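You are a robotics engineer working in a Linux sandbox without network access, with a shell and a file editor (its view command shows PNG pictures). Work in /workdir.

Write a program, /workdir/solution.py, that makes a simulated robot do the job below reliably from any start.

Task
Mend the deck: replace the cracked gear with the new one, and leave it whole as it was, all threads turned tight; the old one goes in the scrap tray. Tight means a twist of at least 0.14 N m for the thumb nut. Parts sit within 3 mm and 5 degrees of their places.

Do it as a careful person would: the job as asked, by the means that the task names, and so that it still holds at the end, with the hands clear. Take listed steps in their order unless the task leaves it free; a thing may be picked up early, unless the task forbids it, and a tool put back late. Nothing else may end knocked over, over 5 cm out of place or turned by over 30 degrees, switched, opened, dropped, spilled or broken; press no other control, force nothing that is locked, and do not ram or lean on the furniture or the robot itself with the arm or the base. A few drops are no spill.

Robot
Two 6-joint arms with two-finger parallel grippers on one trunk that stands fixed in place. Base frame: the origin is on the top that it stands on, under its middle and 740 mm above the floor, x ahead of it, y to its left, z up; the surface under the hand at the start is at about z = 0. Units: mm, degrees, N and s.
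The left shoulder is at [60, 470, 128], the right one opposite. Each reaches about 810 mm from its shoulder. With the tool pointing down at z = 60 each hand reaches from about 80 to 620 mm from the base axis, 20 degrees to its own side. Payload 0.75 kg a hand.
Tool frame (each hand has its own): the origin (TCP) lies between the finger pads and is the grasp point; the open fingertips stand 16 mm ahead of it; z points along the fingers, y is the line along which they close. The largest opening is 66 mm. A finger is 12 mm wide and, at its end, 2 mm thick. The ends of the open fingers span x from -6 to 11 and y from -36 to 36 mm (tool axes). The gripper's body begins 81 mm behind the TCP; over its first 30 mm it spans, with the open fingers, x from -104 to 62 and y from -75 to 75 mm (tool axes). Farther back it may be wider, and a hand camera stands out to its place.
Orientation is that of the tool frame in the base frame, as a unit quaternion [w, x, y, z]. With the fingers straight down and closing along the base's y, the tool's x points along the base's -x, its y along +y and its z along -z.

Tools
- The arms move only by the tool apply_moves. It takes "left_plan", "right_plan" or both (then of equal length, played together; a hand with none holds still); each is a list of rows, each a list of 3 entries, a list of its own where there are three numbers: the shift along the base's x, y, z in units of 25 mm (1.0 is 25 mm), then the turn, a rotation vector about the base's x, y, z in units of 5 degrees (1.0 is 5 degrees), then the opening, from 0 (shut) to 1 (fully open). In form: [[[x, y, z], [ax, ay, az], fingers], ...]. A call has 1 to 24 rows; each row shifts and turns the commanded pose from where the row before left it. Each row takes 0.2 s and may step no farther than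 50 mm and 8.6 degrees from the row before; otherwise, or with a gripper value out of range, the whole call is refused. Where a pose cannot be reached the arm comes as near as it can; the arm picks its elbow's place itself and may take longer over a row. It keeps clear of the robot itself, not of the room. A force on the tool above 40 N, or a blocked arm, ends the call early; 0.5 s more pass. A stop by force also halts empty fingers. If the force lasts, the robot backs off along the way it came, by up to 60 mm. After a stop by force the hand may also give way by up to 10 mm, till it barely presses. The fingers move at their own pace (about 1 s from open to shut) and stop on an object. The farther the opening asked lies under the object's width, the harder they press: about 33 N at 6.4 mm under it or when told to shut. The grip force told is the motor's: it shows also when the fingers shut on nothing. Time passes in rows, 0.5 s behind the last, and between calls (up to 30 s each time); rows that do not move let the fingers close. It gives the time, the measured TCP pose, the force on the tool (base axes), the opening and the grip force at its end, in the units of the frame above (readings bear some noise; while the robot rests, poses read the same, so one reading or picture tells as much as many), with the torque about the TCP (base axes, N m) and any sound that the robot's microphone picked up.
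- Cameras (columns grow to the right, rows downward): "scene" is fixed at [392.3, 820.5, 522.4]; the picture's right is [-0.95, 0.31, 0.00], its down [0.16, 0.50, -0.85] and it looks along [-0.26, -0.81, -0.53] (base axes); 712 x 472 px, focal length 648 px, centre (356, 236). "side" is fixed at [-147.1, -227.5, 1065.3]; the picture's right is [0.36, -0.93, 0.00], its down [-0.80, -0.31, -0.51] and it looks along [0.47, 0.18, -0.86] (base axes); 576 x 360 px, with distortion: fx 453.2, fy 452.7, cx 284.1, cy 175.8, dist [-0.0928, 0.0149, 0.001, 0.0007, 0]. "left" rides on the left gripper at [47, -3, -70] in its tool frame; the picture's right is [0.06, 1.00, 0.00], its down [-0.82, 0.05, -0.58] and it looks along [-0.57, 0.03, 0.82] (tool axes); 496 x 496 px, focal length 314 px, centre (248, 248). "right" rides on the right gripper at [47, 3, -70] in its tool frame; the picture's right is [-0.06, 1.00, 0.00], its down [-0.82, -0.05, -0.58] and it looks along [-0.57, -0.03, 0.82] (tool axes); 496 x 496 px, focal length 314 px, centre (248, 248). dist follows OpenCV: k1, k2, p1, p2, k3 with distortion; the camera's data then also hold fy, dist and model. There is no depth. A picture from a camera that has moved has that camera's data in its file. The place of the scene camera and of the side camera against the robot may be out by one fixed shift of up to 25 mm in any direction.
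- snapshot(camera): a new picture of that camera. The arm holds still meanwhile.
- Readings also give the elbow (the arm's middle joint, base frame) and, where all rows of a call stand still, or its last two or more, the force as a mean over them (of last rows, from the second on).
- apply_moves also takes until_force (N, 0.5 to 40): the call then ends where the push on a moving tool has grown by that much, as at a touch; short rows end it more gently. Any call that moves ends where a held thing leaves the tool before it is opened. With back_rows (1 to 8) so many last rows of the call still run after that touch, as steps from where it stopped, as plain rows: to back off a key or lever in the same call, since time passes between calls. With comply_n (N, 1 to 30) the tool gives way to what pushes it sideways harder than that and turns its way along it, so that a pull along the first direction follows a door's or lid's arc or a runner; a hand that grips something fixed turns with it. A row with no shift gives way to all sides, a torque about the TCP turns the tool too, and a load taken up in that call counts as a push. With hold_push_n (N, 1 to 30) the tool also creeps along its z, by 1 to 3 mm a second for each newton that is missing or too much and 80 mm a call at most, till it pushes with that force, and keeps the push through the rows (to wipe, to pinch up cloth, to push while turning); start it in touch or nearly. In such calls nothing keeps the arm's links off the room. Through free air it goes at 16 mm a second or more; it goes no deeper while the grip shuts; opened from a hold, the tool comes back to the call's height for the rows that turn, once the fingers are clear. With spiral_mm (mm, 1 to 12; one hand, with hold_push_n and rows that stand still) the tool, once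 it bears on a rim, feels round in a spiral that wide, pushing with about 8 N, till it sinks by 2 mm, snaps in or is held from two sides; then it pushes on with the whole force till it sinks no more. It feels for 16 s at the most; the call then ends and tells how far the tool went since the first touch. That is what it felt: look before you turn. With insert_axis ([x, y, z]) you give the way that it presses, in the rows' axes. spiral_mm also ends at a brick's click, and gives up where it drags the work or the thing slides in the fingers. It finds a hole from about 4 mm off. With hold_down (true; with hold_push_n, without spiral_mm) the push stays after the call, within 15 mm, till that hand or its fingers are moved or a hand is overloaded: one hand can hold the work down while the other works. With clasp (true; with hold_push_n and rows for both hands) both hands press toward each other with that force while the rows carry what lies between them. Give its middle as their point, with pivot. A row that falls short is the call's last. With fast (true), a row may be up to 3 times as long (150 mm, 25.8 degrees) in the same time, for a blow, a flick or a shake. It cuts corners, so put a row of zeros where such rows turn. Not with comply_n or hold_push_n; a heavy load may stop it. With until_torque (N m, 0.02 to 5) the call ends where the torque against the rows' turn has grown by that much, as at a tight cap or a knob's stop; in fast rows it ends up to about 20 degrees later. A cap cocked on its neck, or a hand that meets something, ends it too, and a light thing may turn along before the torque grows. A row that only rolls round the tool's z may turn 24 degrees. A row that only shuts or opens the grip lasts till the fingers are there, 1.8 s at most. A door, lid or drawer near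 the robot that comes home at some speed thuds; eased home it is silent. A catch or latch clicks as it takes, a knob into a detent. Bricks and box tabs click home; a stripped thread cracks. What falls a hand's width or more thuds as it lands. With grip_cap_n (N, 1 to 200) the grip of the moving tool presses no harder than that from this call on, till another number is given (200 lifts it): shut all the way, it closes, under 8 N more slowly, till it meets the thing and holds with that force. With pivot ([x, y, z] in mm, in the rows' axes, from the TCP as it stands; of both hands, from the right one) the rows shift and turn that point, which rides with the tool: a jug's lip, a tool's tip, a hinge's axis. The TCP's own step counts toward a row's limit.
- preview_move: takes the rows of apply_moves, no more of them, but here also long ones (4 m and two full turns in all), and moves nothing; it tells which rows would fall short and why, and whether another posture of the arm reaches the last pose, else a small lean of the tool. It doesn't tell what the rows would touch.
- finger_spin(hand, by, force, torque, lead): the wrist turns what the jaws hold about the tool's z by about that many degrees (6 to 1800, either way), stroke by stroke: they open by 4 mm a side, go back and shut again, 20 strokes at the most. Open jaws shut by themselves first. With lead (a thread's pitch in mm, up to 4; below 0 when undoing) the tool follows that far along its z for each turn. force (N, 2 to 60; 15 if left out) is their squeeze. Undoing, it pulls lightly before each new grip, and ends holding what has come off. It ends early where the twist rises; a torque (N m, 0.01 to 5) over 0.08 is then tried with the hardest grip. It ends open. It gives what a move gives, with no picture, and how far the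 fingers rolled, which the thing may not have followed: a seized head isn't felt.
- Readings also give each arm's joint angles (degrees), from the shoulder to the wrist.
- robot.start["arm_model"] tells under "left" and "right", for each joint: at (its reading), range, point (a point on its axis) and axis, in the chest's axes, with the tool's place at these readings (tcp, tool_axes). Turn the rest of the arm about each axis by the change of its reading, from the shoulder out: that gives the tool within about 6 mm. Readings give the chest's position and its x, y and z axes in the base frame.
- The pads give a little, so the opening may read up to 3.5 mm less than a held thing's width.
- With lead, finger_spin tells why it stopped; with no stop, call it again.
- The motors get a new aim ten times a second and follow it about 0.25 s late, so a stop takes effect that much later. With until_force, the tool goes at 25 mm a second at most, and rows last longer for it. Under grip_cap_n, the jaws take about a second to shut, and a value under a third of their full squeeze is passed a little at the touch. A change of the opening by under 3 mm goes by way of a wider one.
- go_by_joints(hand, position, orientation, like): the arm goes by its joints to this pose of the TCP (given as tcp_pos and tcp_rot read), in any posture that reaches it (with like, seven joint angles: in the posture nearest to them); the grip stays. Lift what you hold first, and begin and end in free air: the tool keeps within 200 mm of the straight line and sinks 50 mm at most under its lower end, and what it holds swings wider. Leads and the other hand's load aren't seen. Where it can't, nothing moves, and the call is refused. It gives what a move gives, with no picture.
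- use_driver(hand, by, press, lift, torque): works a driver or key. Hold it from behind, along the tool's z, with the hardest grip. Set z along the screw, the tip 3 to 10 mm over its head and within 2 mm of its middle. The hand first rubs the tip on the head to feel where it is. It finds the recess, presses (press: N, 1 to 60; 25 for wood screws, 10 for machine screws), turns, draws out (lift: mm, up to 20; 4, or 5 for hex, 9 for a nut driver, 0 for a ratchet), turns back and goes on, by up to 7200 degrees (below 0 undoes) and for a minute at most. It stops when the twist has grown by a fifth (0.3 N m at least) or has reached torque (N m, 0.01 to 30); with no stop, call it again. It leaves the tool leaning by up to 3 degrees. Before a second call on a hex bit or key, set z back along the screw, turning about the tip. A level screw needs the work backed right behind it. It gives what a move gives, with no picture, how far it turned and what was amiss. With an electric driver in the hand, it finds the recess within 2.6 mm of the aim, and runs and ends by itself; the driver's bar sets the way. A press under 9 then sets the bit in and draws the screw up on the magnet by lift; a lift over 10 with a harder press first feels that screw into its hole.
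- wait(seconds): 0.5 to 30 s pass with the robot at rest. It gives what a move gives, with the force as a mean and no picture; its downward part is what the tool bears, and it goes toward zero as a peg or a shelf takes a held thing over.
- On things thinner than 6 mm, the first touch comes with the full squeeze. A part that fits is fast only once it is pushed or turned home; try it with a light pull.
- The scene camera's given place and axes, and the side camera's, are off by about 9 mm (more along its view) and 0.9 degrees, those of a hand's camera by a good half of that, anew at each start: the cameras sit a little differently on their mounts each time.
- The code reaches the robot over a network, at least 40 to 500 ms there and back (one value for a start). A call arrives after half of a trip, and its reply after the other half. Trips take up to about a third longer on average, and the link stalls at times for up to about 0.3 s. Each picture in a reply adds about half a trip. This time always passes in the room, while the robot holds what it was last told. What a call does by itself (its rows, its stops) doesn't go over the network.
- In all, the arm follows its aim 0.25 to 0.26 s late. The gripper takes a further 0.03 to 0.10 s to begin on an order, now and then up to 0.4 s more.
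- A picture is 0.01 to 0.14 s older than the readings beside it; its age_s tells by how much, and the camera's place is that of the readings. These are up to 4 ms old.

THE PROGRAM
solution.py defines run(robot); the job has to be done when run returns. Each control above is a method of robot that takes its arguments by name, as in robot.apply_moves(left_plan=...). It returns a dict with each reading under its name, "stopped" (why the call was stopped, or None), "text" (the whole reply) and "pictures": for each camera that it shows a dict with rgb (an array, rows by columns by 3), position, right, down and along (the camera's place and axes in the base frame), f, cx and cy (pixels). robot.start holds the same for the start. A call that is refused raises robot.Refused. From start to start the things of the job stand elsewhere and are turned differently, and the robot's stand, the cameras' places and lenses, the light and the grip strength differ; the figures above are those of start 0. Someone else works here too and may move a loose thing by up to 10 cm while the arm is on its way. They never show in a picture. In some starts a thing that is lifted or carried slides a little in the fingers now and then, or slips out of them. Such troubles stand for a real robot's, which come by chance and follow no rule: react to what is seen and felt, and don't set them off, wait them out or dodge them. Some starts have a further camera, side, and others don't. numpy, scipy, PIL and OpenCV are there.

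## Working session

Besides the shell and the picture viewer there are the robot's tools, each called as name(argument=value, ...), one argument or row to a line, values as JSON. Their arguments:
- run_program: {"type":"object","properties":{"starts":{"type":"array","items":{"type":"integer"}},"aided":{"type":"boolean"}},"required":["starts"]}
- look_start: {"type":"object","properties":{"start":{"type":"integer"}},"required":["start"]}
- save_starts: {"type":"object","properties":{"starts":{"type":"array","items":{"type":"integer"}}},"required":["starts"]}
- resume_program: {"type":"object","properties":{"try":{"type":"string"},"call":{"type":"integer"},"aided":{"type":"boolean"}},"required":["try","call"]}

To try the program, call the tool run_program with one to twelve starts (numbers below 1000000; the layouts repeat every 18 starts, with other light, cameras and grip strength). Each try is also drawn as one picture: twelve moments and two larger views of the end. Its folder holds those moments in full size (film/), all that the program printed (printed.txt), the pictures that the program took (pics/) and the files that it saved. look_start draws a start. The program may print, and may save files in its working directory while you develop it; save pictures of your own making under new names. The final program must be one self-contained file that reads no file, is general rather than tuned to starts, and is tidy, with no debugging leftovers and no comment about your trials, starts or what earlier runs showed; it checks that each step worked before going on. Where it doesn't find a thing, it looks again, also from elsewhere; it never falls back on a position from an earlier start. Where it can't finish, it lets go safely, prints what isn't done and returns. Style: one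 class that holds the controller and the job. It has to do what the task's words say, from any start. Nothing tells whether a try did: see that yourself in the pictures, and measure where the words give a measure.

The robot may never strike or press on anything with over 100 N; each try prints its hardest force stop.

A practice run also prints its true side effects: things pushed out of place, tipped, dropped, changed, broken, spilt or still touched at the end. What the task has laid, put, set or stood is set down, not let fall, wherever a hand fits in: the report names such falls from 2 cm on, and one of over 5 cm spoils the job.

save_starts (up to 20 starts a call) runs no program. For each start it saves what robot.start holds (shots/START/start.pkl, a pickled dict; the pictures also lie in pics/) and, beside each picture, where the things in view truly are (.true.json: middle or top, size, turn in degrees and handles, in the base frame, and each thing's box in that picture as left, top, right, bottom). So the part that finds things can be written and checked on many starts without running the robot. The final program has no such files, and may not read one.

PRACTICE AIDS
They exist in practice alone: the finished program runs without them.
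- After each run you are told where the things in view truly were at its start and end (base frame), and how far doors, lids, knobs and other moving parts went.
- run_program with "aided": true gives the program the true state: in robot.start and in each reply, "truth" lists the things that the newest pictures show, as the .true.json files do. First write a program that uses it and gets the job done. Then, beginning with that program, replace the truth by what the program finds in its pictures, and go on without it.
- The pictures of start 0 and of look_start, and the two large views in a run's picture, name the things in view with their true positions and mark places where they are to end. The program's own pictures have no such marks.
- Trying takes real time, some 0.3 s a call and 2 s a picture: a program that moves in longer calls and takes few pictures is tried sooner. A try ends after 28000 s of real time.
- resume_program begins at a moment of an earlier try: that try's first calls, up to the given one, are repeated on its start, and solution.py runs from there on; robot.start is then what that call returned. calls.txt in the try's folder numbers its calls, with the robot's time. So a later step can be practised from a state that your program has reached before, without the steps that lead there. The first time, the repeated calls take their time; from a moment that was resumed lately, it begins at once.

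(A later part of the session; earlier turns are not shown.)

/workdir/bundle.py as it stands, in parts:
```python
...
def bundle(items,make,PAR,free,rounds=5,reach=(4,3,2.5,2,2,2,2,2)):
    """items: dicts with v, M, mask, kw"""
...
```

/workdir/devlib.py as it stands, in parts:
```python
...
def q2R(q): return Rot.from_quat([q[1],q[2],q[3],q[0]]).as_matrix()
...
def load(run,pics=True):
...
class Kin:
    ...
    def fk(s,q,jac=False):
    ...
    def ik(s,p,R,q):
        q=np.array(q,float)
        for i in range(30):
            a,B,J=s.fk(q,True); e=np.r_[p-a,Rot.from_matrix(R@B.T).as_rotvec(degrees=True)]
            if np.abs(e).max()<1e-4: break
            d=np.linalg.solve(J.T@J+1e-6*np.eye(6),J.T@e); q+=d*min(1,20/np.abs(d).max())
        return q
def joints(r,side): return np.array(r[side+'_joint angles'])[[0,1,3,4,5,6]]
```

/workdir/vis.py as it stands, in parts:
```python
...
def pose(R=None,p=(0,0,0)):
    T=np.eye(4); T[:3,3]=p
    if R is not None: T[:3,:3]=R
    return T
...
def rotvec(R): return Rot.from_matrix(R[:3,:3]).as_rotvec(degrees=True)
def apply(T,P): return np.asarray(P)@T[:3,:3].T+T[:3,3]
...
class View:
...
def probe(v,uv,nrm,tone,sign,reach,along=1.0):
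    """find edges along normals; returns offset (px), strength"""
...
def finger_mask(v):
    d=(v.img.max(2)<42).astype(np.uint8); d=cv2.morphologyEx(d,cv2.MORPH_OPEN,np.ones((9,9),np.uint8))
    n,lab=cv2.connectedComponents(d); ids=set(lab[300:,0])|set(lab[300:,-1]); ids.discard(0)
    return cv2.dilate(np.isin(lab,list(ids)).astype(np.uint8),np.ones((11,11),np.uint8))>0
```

```bash
cd /workdir; cat > an4.py <<'E'
from bundle import *; from model0 import deck
import pickle
data,PAR=pickle.load(open('poses1.pkl','rb')); logs={r:load(r) for r in {d[0] for d in data}}
items=[]
for run,i,M in data:
    v=View(logs[run][i][2]['pictures']['left'])
    it=dict(run=run,i=i,v=v,M=M,mask=finger_mask(v)); items.append(it)
bundle(items,deck,PAR,[k for k in PAR if k not in('nz','bw')],8,[2]*8)
pickle.dump(([(it['run'],it['i'],it['M']) for it in items],PAR),open('poses2.pkl','wb'))
E
time python3 an4.py
cat > an5.py <<'E'
from devlib import *; from vis import *
from scipy.optimize import least_squares
data,PAR=pickle.load(open('poses2.pkl','rb')); logs={r:load(r) for r in {d[0] for d in data}}
for run in logs:
    log=logs[run]; K=Kin(log[0][2],'left'); obs=[]
    r=log[0][2]; Tt=pose(q2R(r['left_tcp_rot']),r['left_tcp_pos']); X0=inv(Tt)@View(r['pictures']['left']).T
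    for rn,i,M in data:
        if rn!=run: continue
        v=View(log[i][2]['pictures']['left']); T=v.T@inv(X0); q=K.ik(T[:3,3],T[:3,:3],joints(log[i-2][2],'left')); obs.append((q,M))
    W0=View(log[257][2]['pictures']['left']).T@obs[3][1]; yaw0=rotvec(W0)[2]
    def res(x):
        X=X0@pose(rot(x[6:9]),x[9:12]); D=pose(rot([0,0,yaw0+x[14]]),[W0[0,3]+x[12],W0[1,3]+x[13],0]); out=[]
        for q,M in obs:
            p,R=K.fk(q+x[:6]); E=inv(D)@pose(R,p)@X@M@pose(None,[0,0,50]); out+=[*(E[:3,3]-[0,0,50])/.4,*rotvec(E)/.2]
        return np.r_[out,x[:6]/2,x[6:9]/.5,x[9:12]/4]
    s=least_squares(res,np.zeros(15)); print(run,s.x,W0[:2,3]+s.x[12:14],yaw0+s.x[14]); print(s.fun[:-12].reshape(-1,6)*[.4,.4,.4,.2,.2,.2])
E
python3 an5.py
```

```text
round 0 q 0.909 rms 0.279 step 0.12
round 1 q 0.909 rms 0.275 step 0.05
round 2 q 0.909 rms 0.27 step 0.03
round 3 q 0.908 rms 0.27 step 0.01
round 4 q 0.908 rms 0.269 step 0.01
round 5 q 0.909 rms 0.27 step 0.01
round 6 q 0.909 rms 0.271 step 0.01
round 7 q 0.908 rms 0.269 step 0.01
{'pz': 28.92, 'px0': -81.09, 'px1': 81.09, 'py0': -43.88, 'py1': 72.15, 'bx': 85.22, 'by0': -47.99, 'by1': 76.22, 'bz': 24.07, 'hr': 15.94, 'hz': 37.53, 'hx': 21.25, 'hy': 30.1, 'cx0': -75.89, 'cx1': -48.35, 'cy0': 22.38, 'cy1': 59.86, 'cz': 30.63, 'kx0': 51.53, 'kx1': 73.71, 'ky0': 34.41, 'ky1': 49.79, 'kz': 40.45, 'rx': 29.97, 'ry': 62.07, 'rr': 6.21, 'rz': 38.92, 'mx': 17.99, 'my': -20.95, 'mr': 5.73, 'mz': 37.14, 'nr': 9.66, 'nh': 2.51, 'nz': 71.0, 'bw': 9.0, 'bh': 2.18, 'brz': 58.3}
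   plate 2370 good 0.94 rms 0.19
   body 1139 good 0.99 rms 0.2
   counter 208 good 0.93 rms 0.32
   roller 146 good 0.99 rms 0.22
   pulley 231 good 0.96 rms 0.3
   bhole 255 good 0.95 rms 0.28
   hub 649 good 0.6 rms 0.37
   nut 540 good 0.92 rms 0.41
   nhole 416 good 0.96 rms 0.39
   pcb 560 good 0.93 rms 0.26
005_start12 [-0.   -0.31  0.87  0.34 -1.79  1.01  0.29  0.09  0.03 -2.34  2.54  9.86  7.85 -6.16  1.12] [292.43 123.3 ] -89.96246234895295
[[-0.17 -0.08  0.14 -0.19 -0.11  0.02]
 [-0.01 -0.04  0.08 -0.08 -0.06 -0.04]
 [-0.24 -0.11 -0.26 -0.04 -0.04  0.  ]
 [-0.09  0.2  -0.05 -0.29  0.03  0.03]
 [ 0.   -0.13 -0.18 -0.08  0.01 -0.  ]
 [ 0.22  0.1   0.18 -0.18 -0.04  0.04]
 [ 0.14 -0.05  0.13 -0.23 -0.04 -0.01]
 [-0.15 -0.37 -0.71  0.05 -0.11 -0.01]
 [-0.11  0.18  0.38 -0.01 -0.05 -0.03]
 [-0.15 -0.22 -0.38 -0.14  0.11  0.1 ]
 [ 0.57  0.15  0.43  0.09 -0.16 -0.26]
 [ 0.03  0.16 -0.01 -0.12  0.1   0.16]
 [-0.01  0.25  0.3  -0.01 -0.18 -0.04]
 [-0.05 -0.04  0.09  0.03  0.01  0.04]]
005_start4 [  0.     0.1    0.18   1.3    3.37  -1.75   0.11  -0.13   0.05  -0.66  -0.    -9.67 -21.29  12.07  -1.48] [234.57 111.36] -83.959324284451
[[ 0.09  0.17  0.13 -0.27 -0.18  0.02]
 [-0.23 -0.01 -0.04 -0.04 -0.04 -0.04]
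 [-0.29  0.17 -0.13  0.07  0.01 -0.01]
 [-0.21  0.   -0.07 -0.05  0.04  0.01]
 [-0.04  0.09 -0.09 -0.1  -0.03 -0.02]
 [ 0.14  0.11  0.08 -0.14 -0.11 -0.01]
 [-0.09  0.05 -0.03 -0.19 -0.08 -0.02]
 [ 0.03 -0.18 -0.26  0.07  0.03 -0.03]
 [-0.09  0.07  0.22 -0.05  0.    0.01]
 [ 0.15 -0.4  -0.37 -0.32  0.07  0.05]
 [ 0.41 -0.23  0.91  0.2  -0.14 -0.09]
 [ 0.16 -0.18 -0.14 -0.38 -0.03  0.05]
 [-0.07  0.27  0.08  0.19 -0.04  0.03]
 [ 0.04  0.06 -0.22  0.01 -0.06  0.03]]
real	0m46.995s
user	0m36.958s
sys	0m0.232s
```

```bash
cd /workdir; cat > an6.py <<'E'
from devlib import *; from vis import *
for run in ('005_start4','005_start12'):
    log=load(run); ims=[]
    for i,(n,k,r) in list(enumerate(log))[292:]:
        if n!='snapshot': continue
        v=View(r['pictures']['left']); w=log[i-2][2]['left_gripper_width']
        m=(cv2.resize(v.img,None,fx=4,fy=4,interpolation=cv2.INTER_CUBIC)[:,:,1]<72).astype(np.uint8)
        cs=sorted(cv2.findContours(m,cv2.RETR_EXTERNAL,cv2.CHAIN_APPROX_NONE)[0],key=cv2.contourArea)[-2:]
        if run[-1]=='4':
          for c in cs: print(w,[tuple(np.round((p+.5)/4-.5,1).tolist()) for p in cv2.approxPolyDP(c,4,True)[:,0]])
        ims.append(v.rgb)
    if run[-1]=='4':
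        im=np.hstack([ims[0],ims[2],ims[4]])[130:]; im=(255*(im/255.)**.5).astype(np.uint8); cv2.imwrite('pics/a.png',cv2.resize(im[:,:,::-1],None,fx=1.2,fy=1.2))
E
python3 an6.py | head -12
```

```text
66.0 [(352.4, 200.1), (350.1, 204.1), (344.6, 226.9), (418.4, 455.6), (432.6, 495.4), (495.4, 495.4), (495.4, 398.9), (479.6, 372.4), (423.4, 296.6), (433.6, 303.9), (481.6, 346.6), (495.4, 349.6), (495.4, 252.9), (372.1, 206.1)]
66.0 [(147.9, 189.4), (80.1, 206.1), (67.1, 186.4), (57.9, 179.1), (55.4, 179.6), (48.4, 177.1), (15.4, 177.4), (-0.4, 185.4), (0.6, 187.9), (5.9, 185.1), (10.4, 185.1), (15.1, 188.6), (32.6, 218.9), (30.9, 222.1), (-0.4, 230.6), (-0.4, 495.4), (41.9, 495.4), (53.6, 474.6), (79.9, 407.4), (133.1, 387.6), (148.1, 368.4), (155.9, 363.9), (159.9, 359.4), (158.9, 347.4), (155.4, 336.4), (149.4, 325.9), (144.9, 313.6), (134.4, 297.6), (126.1, 290.6), (129.9, 276.1), (152.4, 215.9)]
53.0 [(332.6, 199.6), (326.1, 225.6), (395.4, 472.6), (403.1, 495.4), (495.4, 495.4), (495.4, 425.9), (486.1, 434.1), (482.9, 433.6), (467.9, 399.1), (456.4, 377.9), (412.6, 314.4), (413.4, 313.6), (445.1, 345.4), (495.4, 356.6), (495.4, 263.4), (348.9, 204.4)]
53.0 [(15.4, 178.6), (-0.4, 186.9), (-0.4, 188.6), (8.1, 183.9), (14.1, 187.1), (38.1, 228.9), (35.1, 231.9), (-0.4, 242.9), (-0.4, 393.1), (3.6, 392.6), (11.1, 388.1), (13.6, 388.4), (5.1, 406.4), (2.6, 407.1), (-0.4, 405.1), (-0.4, 495.4), (75.6, 495.4), (85.6, 473.6), (111.9, 396.6), (133.6, 387.9), (146.9, 370.4), (154.9, 364.9), (158.9, 357.9), (153.9, 338.4), (140.4, 314.6), (171.4, 217.4), (168.9, 191.4), (162.9, 191.1), (98.6, 211.4), (83.1, 214.9), (81.1, 213.6), (66.9, 187.9), (60.6, 182.1), (57.1, 182.1), (49.4, 178.4)]
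40.0 [(312.9, 198.4), (308.1, 219.1), (308.1, 227.9), (366.1, 472.1), (373.1, 495.4), (495.4, 495.4), (495.4, 276.9), (316.9, 198.4)]
40.0 [(14.9, 177.4), (-0.4, 185.6), (-0.4, 187.9), (6.1, 184.9), (10.9, 184.6), (16.1, 188.4), (27.1, 206.1), (44.6, 240.1), (41.1, 242.6), (-0.4, 257.6), (-0.4, 337.9), (2.1, 337.4), (-0.4, 362.6), (-0.4, 495.4), (108.9, 495.4), (118.6, 469.1), (147.6, 369.6), (159.4, 358.4), (158.6, 352.1), (155.6, 348.4), (155.9, 343.1), (190.6, 218.9), (189.4, 192.9), (187.6, 191.4), (183.1, 192.1), (105.9, 219.1), (89.9, 223.1), (68.9, 188.4), (61.9, 181.1), (49.4, 177.1)]
26.0 [(291.6, 197.4), (287.4, 221.6), (329.1, 443.9), (340.6, 495.4), (495.4, 495.4), (495.4, 281.4), (475.9, 281.9), (461.4, 277.1), (430.9, 261.1), (296.6, 197.6)]
26.0 [(14.4, 176.4), (-0.4, 184.4), (-0.4, 186.9), (11.1, 182.9), (16.4, 187.1), (52.9, 253.4), (48.9, 257.1), (34.9, 261.9), (-0.4, 258.1), (-0.4, 339.9), (40.4, 339.6), (49.4, 341.1), (53.9, 339.4), (64.4, 340.1), (69.9, 336.9), (70.4, 340.9), (66.9, 366.4), (55.4, 365.1), (18.6, 369.6), (-0.4, 368.4), (-0.4, 495.4), (143.9, 495.4), (151.6, 470.6), (210.6, 222.6), (210.6, 193.4), (205.1, 193.1), (119.9, 227.1), (97.6, 234.4), (87.1, 218.6), (75.9, 197.4), (68.6, 186.6), (62.9, 181.1), (50.9, 176.1)]
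20.0 [(282.4, 197.1), (279.1, 217.1), (279.1, 226.4), (315.1, 437.9), (326.4, 495.4), (495.4, 495.4), (495.4, 280.1), (457.9, 280.9), (449.1, 278.1), (285.9, 196.6)]
20.0 [(13.4, 177.6), (-0.4, 185.4), (-0.4, 187.9), (9.4, 184.1), (16.1, 188.4), (27.9, 207.6), (55.6, 260.4), (53.6, 262.4), (-0.4, 257.9), (-0.4, 340.1), (66.1, 340.6), (68.4, 339.4), (96.1, 340.4), (98.6, 338.9), (99.1, 345.9), (97.1, 361.6), (95.4, 364.9), (56.6, 365.9), (43.1, 369.1), (-0.4, 368.9), (-0.4, 495.4), (158.9, 495.4), (167.6, 462.4), (219.9, 220.1), (219.9, 194.1), (213.4, 194.1), (111.6, 236.9), (101.4, 239.4), (93.9, 230.6), (77.9, 201.6), (68.1, 187.4), (60.4, 180.4), (49.4, 177.1)]
13.0 [(272.1, 196.4), (269.1, 216.1), (269.1, 226.9), (301.1, 444.6), (309.9, 495.4), (495.4, 495.4), (495.4, 280.1), (481.1, 278.4), (433.4, 278.9), (275.6, 196.4)]
13.0 [(-0.4, 184.4), (-0.4, 187.1), (9.9, 183.6), (16.1, 187.4), (55.9, 259.1), (53.9, 260.9), (23.9, 258.9), (-0.4, 266.6), (-0.4, 339.4), (48.9, 341.6), (55.1, 340.1), (60.4, 341.4), (102.1, 340.9), (105.4, 339.6), (124.1, 340.9), (131.6, 339.4), (133.1, 343.1), (130.9, 362.1), (128.6, 365.4), (89.1, 364.1), (47.9, 369.1), (-0.4, 369.4), (-0.4, 495.4), (176.6, 495.4), (230.6, 219.6), (230.6, 194.4), (226.4, 193.9), (119.9, 241.9), (105.1, 246.9), (100.6, 238.1), (93.9, 230.9), (75.9, 198.1), (67.9, 186.1), (60.6, 179.9), (48.9, 176.4), (15.9, 176.4)]
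```

View /workdir/pics/a.png

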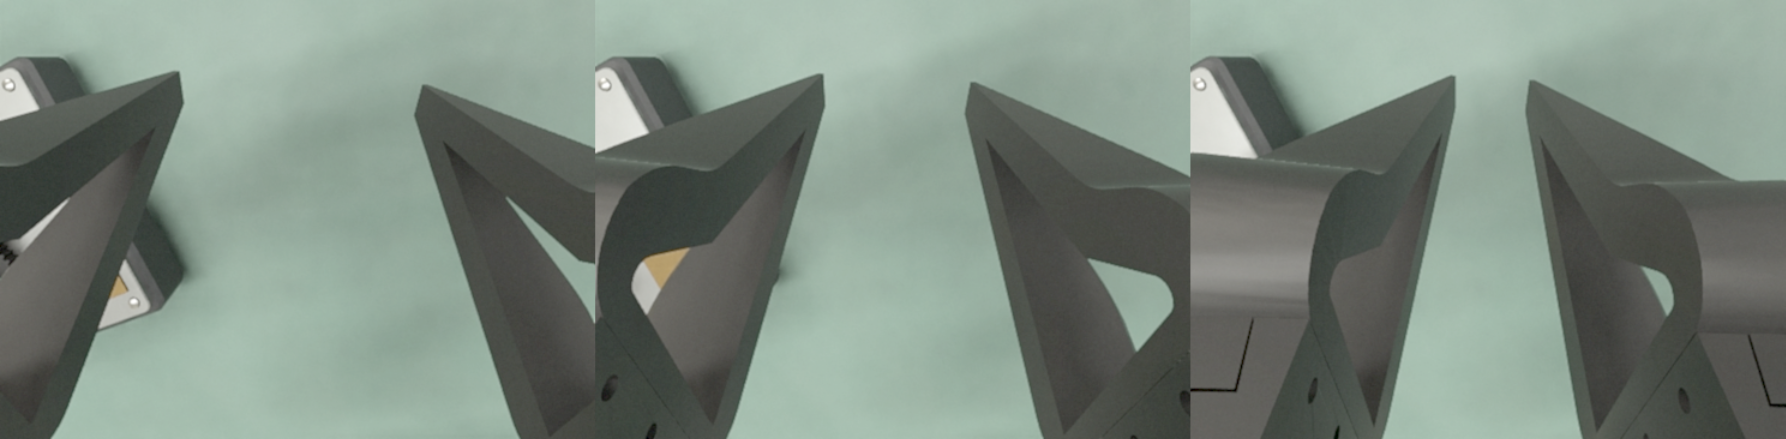

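```bash
cd /workdir; cat > an7.py <<'E'
from devlib import *; from vis import *
from scipy.optimize import least_squares
FP=dict(ax=5.,bx=-5.,t=1.5,cx=-12.,dx=14.,dy=22.,z=16.,y0=0.,cy=0.)
def fingers(p,w):
    a=type('a',(),p); P=[];T=[]
    for s in (1,-1):
        f=lambda x,y,z:np.array([x,s*(w/2+a.y0+y),z])
        for u,vv,n,e in ((f(a.dx,a.dy,-20),f(a.ax,a.t,a.z),14,.04),(f(a.ax,0,a.z),f(a.bx,0,a.z),6,.15),(f(a.bx,0,a.z),f(a.cx,a.cy,-35),20,.03)):
            k=np.linspace(e,1-e,n)[:,None]; P.append(u+k*(vv-u)); T.append(np.tile(s*(vv-u)/np.linalg.norm(vv-u),(n,1)))
    return np.vstack(P),np.vstack(T)
def meas(v,M,P,T,reach):
    uv=v.px(apply(M,P)); d=v.px(apply(M,P+T))-uv; d/=np.linalg.norm(d,axis=1)[:,None]; n=np.c_[-d[:,1],d[:,0]]
    off,st=probe(v,uv,n,np.tile(DARK,(len(P),1)),np.ones(len(P),bool),reach,1.5)
    ok=(uv>3).all(1)&(uv<492).all(1)
    return uv+off[:,None]*n,n,np.minimum(st/25,1)**2*ok
groups=[]
for run in ('005_start4','005_start12'):
    log=load(run); r=log[0][2]; X0=inv(pose(q2R(r['left_tcp_rot']),r['left_tcp_pos']))@View(r['pictures']['left']).T
    groups.append(dict(name=run,X0=X0,items=[(View(r['pictures']['left']),log[i-2][2]['left_gripper_width']) for i,(n,k,r) in enumerate(log) if n=='snapshot' and i>292 and log[i-2][2]['left_gripper_width']>10]))
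for s in range(18):
    r=pickle.load(open(f'shots/{s}/start.pkl','rb'))
    for side in ('left','right'):
        v=View(r['pictures'][side]); X0=inv(pose(q2R(r[side+'_tcp_rot']),r[side+'_tcp_pos']))@v.T
        groups.append(dict(name=f'{s}{side}',X0=X0,items=[(v,66.)]))
print(groups[0]['X0'],groups[3]['X0'])
Mof=lambda g,x:inv(g['X0']@pose(rot(x[:3]),x[3:]))
def resid(g,x,p):
    M=Mof(g,x); return np.concatenate([((v.px(apply(M,fingers(p,w)[0]))-uv)*n).sum(1)*np.sqrt(wt) for (v,w),(uv,n,wt) in zip(g['items'],g['m'])])
def remeasure(g,reach): g['m']=[meas(v,Mof(g,g['x']),*fingers(FP,w),reach) for v,w in g['items']]
prior=lambda x:np.r_[x[:3]/.4,x[3:]/3.5]*.3
def fitg(g,reaches):
    for reach in reaches:
        remeasure(g,reach); g['x']=least_squares(lambda x:np.r_[resid(g,x,FP),prior(x)],g['x'],loss='cauchy',f_scale=max(.4,reach/5),max_nfev=8).x
    r=resid(g,g['x'],FP); w=np.concatenate([m[2] for m in g['m']]); g['q']=((np.abs(r)<.7)&(w>.2)).mean()
def joint(gs,free):
    from scipy.sparse import lil_matrix
    def f(z):
        p=dict(FP,**dict(zip(free,z))); X=z[len(free):].reshape(-1,6)
        return np.concatenate([np.r_[resid(g,x,p),prior(x)] for g,x in zip(gs,X)])
    z0=np.r_[[FP[k] for k in free],np.concatenate([g['x'] for g in gs])]
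    S=np.zeros((len(f(z0)),len(z0)),bool); S[:,:len(free)]=1; i=0
    for j,g in enumerate(gs): n=80*len(g['items'])+6; S[i:i+n,len(free)+6*j:len(free)+6*j+6]=1; i+=n
    z=least_squares(f,z0,loss='cauchy',f_scale=.7,jac_sparsity=S,max_nfev=30,x_scale='jac').x
    FP.update(zip(free,z.tolist()))
    for g,x in zip(gs,z[len(free):].reshape(-1,6)): g['x']=x
for g in groups: g['x']=np.zeros(6)
free=['ax','bx','t','cx','dx','dy','z','y0','cy']
for reach in (40,30,15,8,4,3):
    for g in groups[:2]: fitg(g,[reach])
    joint(groups[:2],free[:6]); print(reach,{k:round(v,2) for k,v in FP.items()},[g['q'] for g in groups[:2]])
for g in groups[2:]: fitg(g,[40,30,15,8,4,3])
for i in range(3):
    gs=[g for g in groups if g['q']>.5]; joint(gs,free)
    for g in groups: fitg(g,[4,2])
    print(len(gs),{k:round(v,2) for k,v in FP.items()})
for g in groups[:12]: print(g['name'],g['q'],g['x'])
X=np.array([g['x'] for g in gs]); print(X.mean(0),X.std(0))
pickle.dump((FP,{g['name']:g['X0']@pose(rot(g['x'][:3]),g['x'][3:]) for g in groups}),open('fingers.pkl','wb'))
E
time python3 an7.py
```

```text
[[  0.06  -0.82  -0.57  47.33]
 [  1.     0.05   0.03  -3.23]
 [  0.    -0.57   0.82 -69.76]
 [  0.     0.     0.     1.  ]] [[ -0.06  -0.82  -0.57  46.49]
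 [  1.    -0.05  -0.03   2.46]
 [ -0.    -0.57   0.82 -70.06]
 [  0.     0.     0.     1.  ]]
40 {'ax': 5.35, 'bx': -5.31, 't': 2.42, 'cx': -11.59, 'dx': 13.7, 'dy': 21.07, 'z': 16.0, 'y0': 0.0, 'cy': 0.0} [np.float64(0.23958333333333334), np.float64(0.15625)]
30 {'ax': 5.41, 'bx': -5.01, 't': 2.34, 'cx': -10.81, 'dx': 13.67, 'dy': 20.37, 'z': 16.0, 'y0': 0.0, 'cy': 0.0} [np.float64(0.3416666666666667), np.float64(0.3416666666666667)]
15 {'ax': 5.43, 'bx': -4.39, 't': 2.25, 'cx': -9.86, 'dx': 13.74, 'dy': 19.97, 'z': 16.0, 'y0': 0.0, 'cy': 0.0} [np.float64(0.44166666666666665), np.float64(0.43125)]
8 {'ax': 5.47, 'bx': -4.33, 't': 1.9, 'cx': -9.07, 'dx': 13.86, 'dy': 19.46, 'z': 16.0, 'y0': 0.0, 'cy': 0.0} [np.float64(0.5666666666666667), np.float64(0.5395833333333333)]
4 {'ax': 5.48, 'bx': -4.41, 't': 1.61, 'cx': -9.16, 'dx': 13.95, 'dy': 19.0, 'z': 16.0, 'y0': 0.0, 'cy': 0.0} [np.float64(0.625), np.float64(0.5833333333333334)]
3 {'ax': 5.48, 'bx': -4.44, 't': 1.47, 'cx': -9.2, 'dx': 14.01, 'dy': 18.72, 'z': 16.0, 'y0': 0.0, 'cy': 0.0} [np.float64(0.625), np.float64(0.5916666666666667)]
36 {'ax': 5.63, 'bx': -4.6, 't': 1.46, 'cx': -9.34, 'dx': 14.25, 'dy': 18.7, 'z': 15.61, 'y0': 0.02, 'cy': -0.03}
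35 {'ax': 5.63, 'bx': -4.6, 't': 1.36, 'cx': -9.47, 'dx': 14.42, 'dy': 18.57, 'z': 15.53, 'y0': 0.03, 'cy': -0.04}
35 {'ax': 5.61, 'bx': -4.59, 't': 1.32, 'cx': -9.57, 'dx': 14.51, 'dy': 18.51, 'z': 15.5, 'y0': 0.03, 'cy': -0.04}
005_start4 0.6041666666666666 [-3.55 -0.16  0.09 -0.01 -3.83 -8.77]
005_start12 0.5916666666666667 [-2.92  0.7  -0.59 -2.91  0.42 10.38]
0left 0.475 [-2.34 -0.13 -1.86  0.45  2.82 -3.36]
0right 0.9 [-3.12 -0.41  0.24 -4.04 -3.44 -8.59]
1left 0.7375 [-4.41 -1.08 -0.83 -0.49 -3.75  8.49]
1right 0.95 [-3.54  0.11 -0.21 -4.35 -5.42  1.89]
2left 0.8875 [ -3.21  -0.95  -0.14   0.58  -3.16 -13.15]
2right 0.45 [ -6.99   6.12  -7.34 -13.49  -3.83  -0.91]
3left 0.9 [-3.53 -0.82 -0.61 -0.58 -2.71  2.06]
3right 0.8 [-3.88  0.4   0.42  0.86 -1.85  5.87]
4left 0.9375 [-3.08 -0.73  0.08  1.15 -3.16 -8.46]
4right 0.9375 [-3.59  0.72 -0.02 -0.65 -3.05 -1.86]
[-3.72 -0.03  0.01 -0.06 -3.82  0.19] [0.68 0.81 0.48 2.21 2.25 6.24]
real	0m46.387s
user	0m38.645s
sys	0m0.405s
```

```bash
cd /workdir; python3 - <<'E'
s=open('an7.py').read()
a=s.index("    S=np.zeros"); b=s.index("    FP.update")
s=s[:a]+'''    z=z0.copy(); nf=len(free)
    for it in range(8):
        r=f(z); J=np.zeros((len(r),len(z)))
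        for k in range(nf): d=np.zeros(len(z)); d[k]=1e-3; J[:,k]=(f(z+d)-r)/1e-3
        isp=np.zeros(len(r),bool)
        for k in range(6):
            d=np.zeros(len(z)); d[nf+k::6]=1e-3; col=(f(z+d)-r)/1e-3; i=0
            for j,g in enumerate(gs): n=80*len(g['items'])+6; J[i:i+n,nf+6*j+k]=col[i:i+n]; i+=n; isp[i-6:i]=True
        W=np.where(isp,1,1/(1+(r/.7)**2)); z-=np.linalg.solve(J.T@(J*W[:,None])+1e-6*np.eye(len(z)),J.T@(W*r))
'''+s[b:]
s=s.replace("np.r_[x[:3]/.4,x[3:]/3.5]*.3","np.r_[x[:3]/.35,x[3:]/[2.2,2.2,6]]*.5")
open('an7.py','w').write(s)
E
time python3 an7.py | tail -17
```

```text
3 {'ax': 9.54, 'bx': -0.21, 't': 1.74, 'cx': -7.01, 'dx': 17.12, 'dy': 17.14, 'z': 16.0, 'y0': 0.0, 'cy': 0.0} [np.float64(0.6291666666666667), np.float64(0.6041666666666666)]
37 {'ax': 7.87, 'bx': -1.9, 't': 2.07, 'cx': -18.63, 'dx': 15.27, 'dy': 17.8, 'z': 16.5, 'y0': -0.06, 'cy': 4.25}
37 {'ax': 8.13, 'bx': -1.69, 't': 1.99, 'cx': -20.17, 'dx': 15.48, 'dy': 17.7, 'z': 16.11, 'y0': -0.0, 'cy': 5.17}
37 {'ax': 8.28, 'bx': -1.54, 't': 2.0, 'cx': -19.99, 'dx': 15.56, 'dy': 17.63, 'z': 15.82, 'y0': -0.01, 'cy': 5.18}
005_start4 0.9604166666666667 [ 0.03  0.17  0.21 -0.5   0.04 -9.66]
005_start12 0.94375 [ 0.32  0.57 -0.48 -2.52  2.63  9.83]
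0left 0.4375 [ 0.03  0.13 -0.25  0.67  2.91 -1.35]
0right 0.95 [ 0.07 -0.34  0.11 -4.42 -0.1  -9.65]
1left 0.875 [ 0.26 -0.08 -0.5  -2.01  0.48  8.15]
1right 0.95 [ 0.03  0.1  -0.31 -4.49 -2.3   1.16]
2left 0.9875 [ -0.24   0.11  -0.06  -1.5    0.04 -14.43]
2right 0.8875 [-0.58 -0.36  0.25 -3.4   7.39  1.74]
3left 0.95 [ 0.24  0.14 -0.39 -2.15  0.67  1.6 ]
3right 0.9125 [ 0.53 -0.46  0.14  2.23  2.18  5.56]
4left 0.9625 [-0.03  0.14  0.19 -0.46 -0.05 -9.6 ]
4right 0.9125 [-0.12 -0.04 -0.18  0.62  0.11 -2.42]
[-0.02 -0.02  0.01 -0.11 -0.02 -0.19] [0.37 0.38 0.36 2.86 2.89 6.53]
real	0m22.227s
user	0m19.082s
sys	0m0.358s
```

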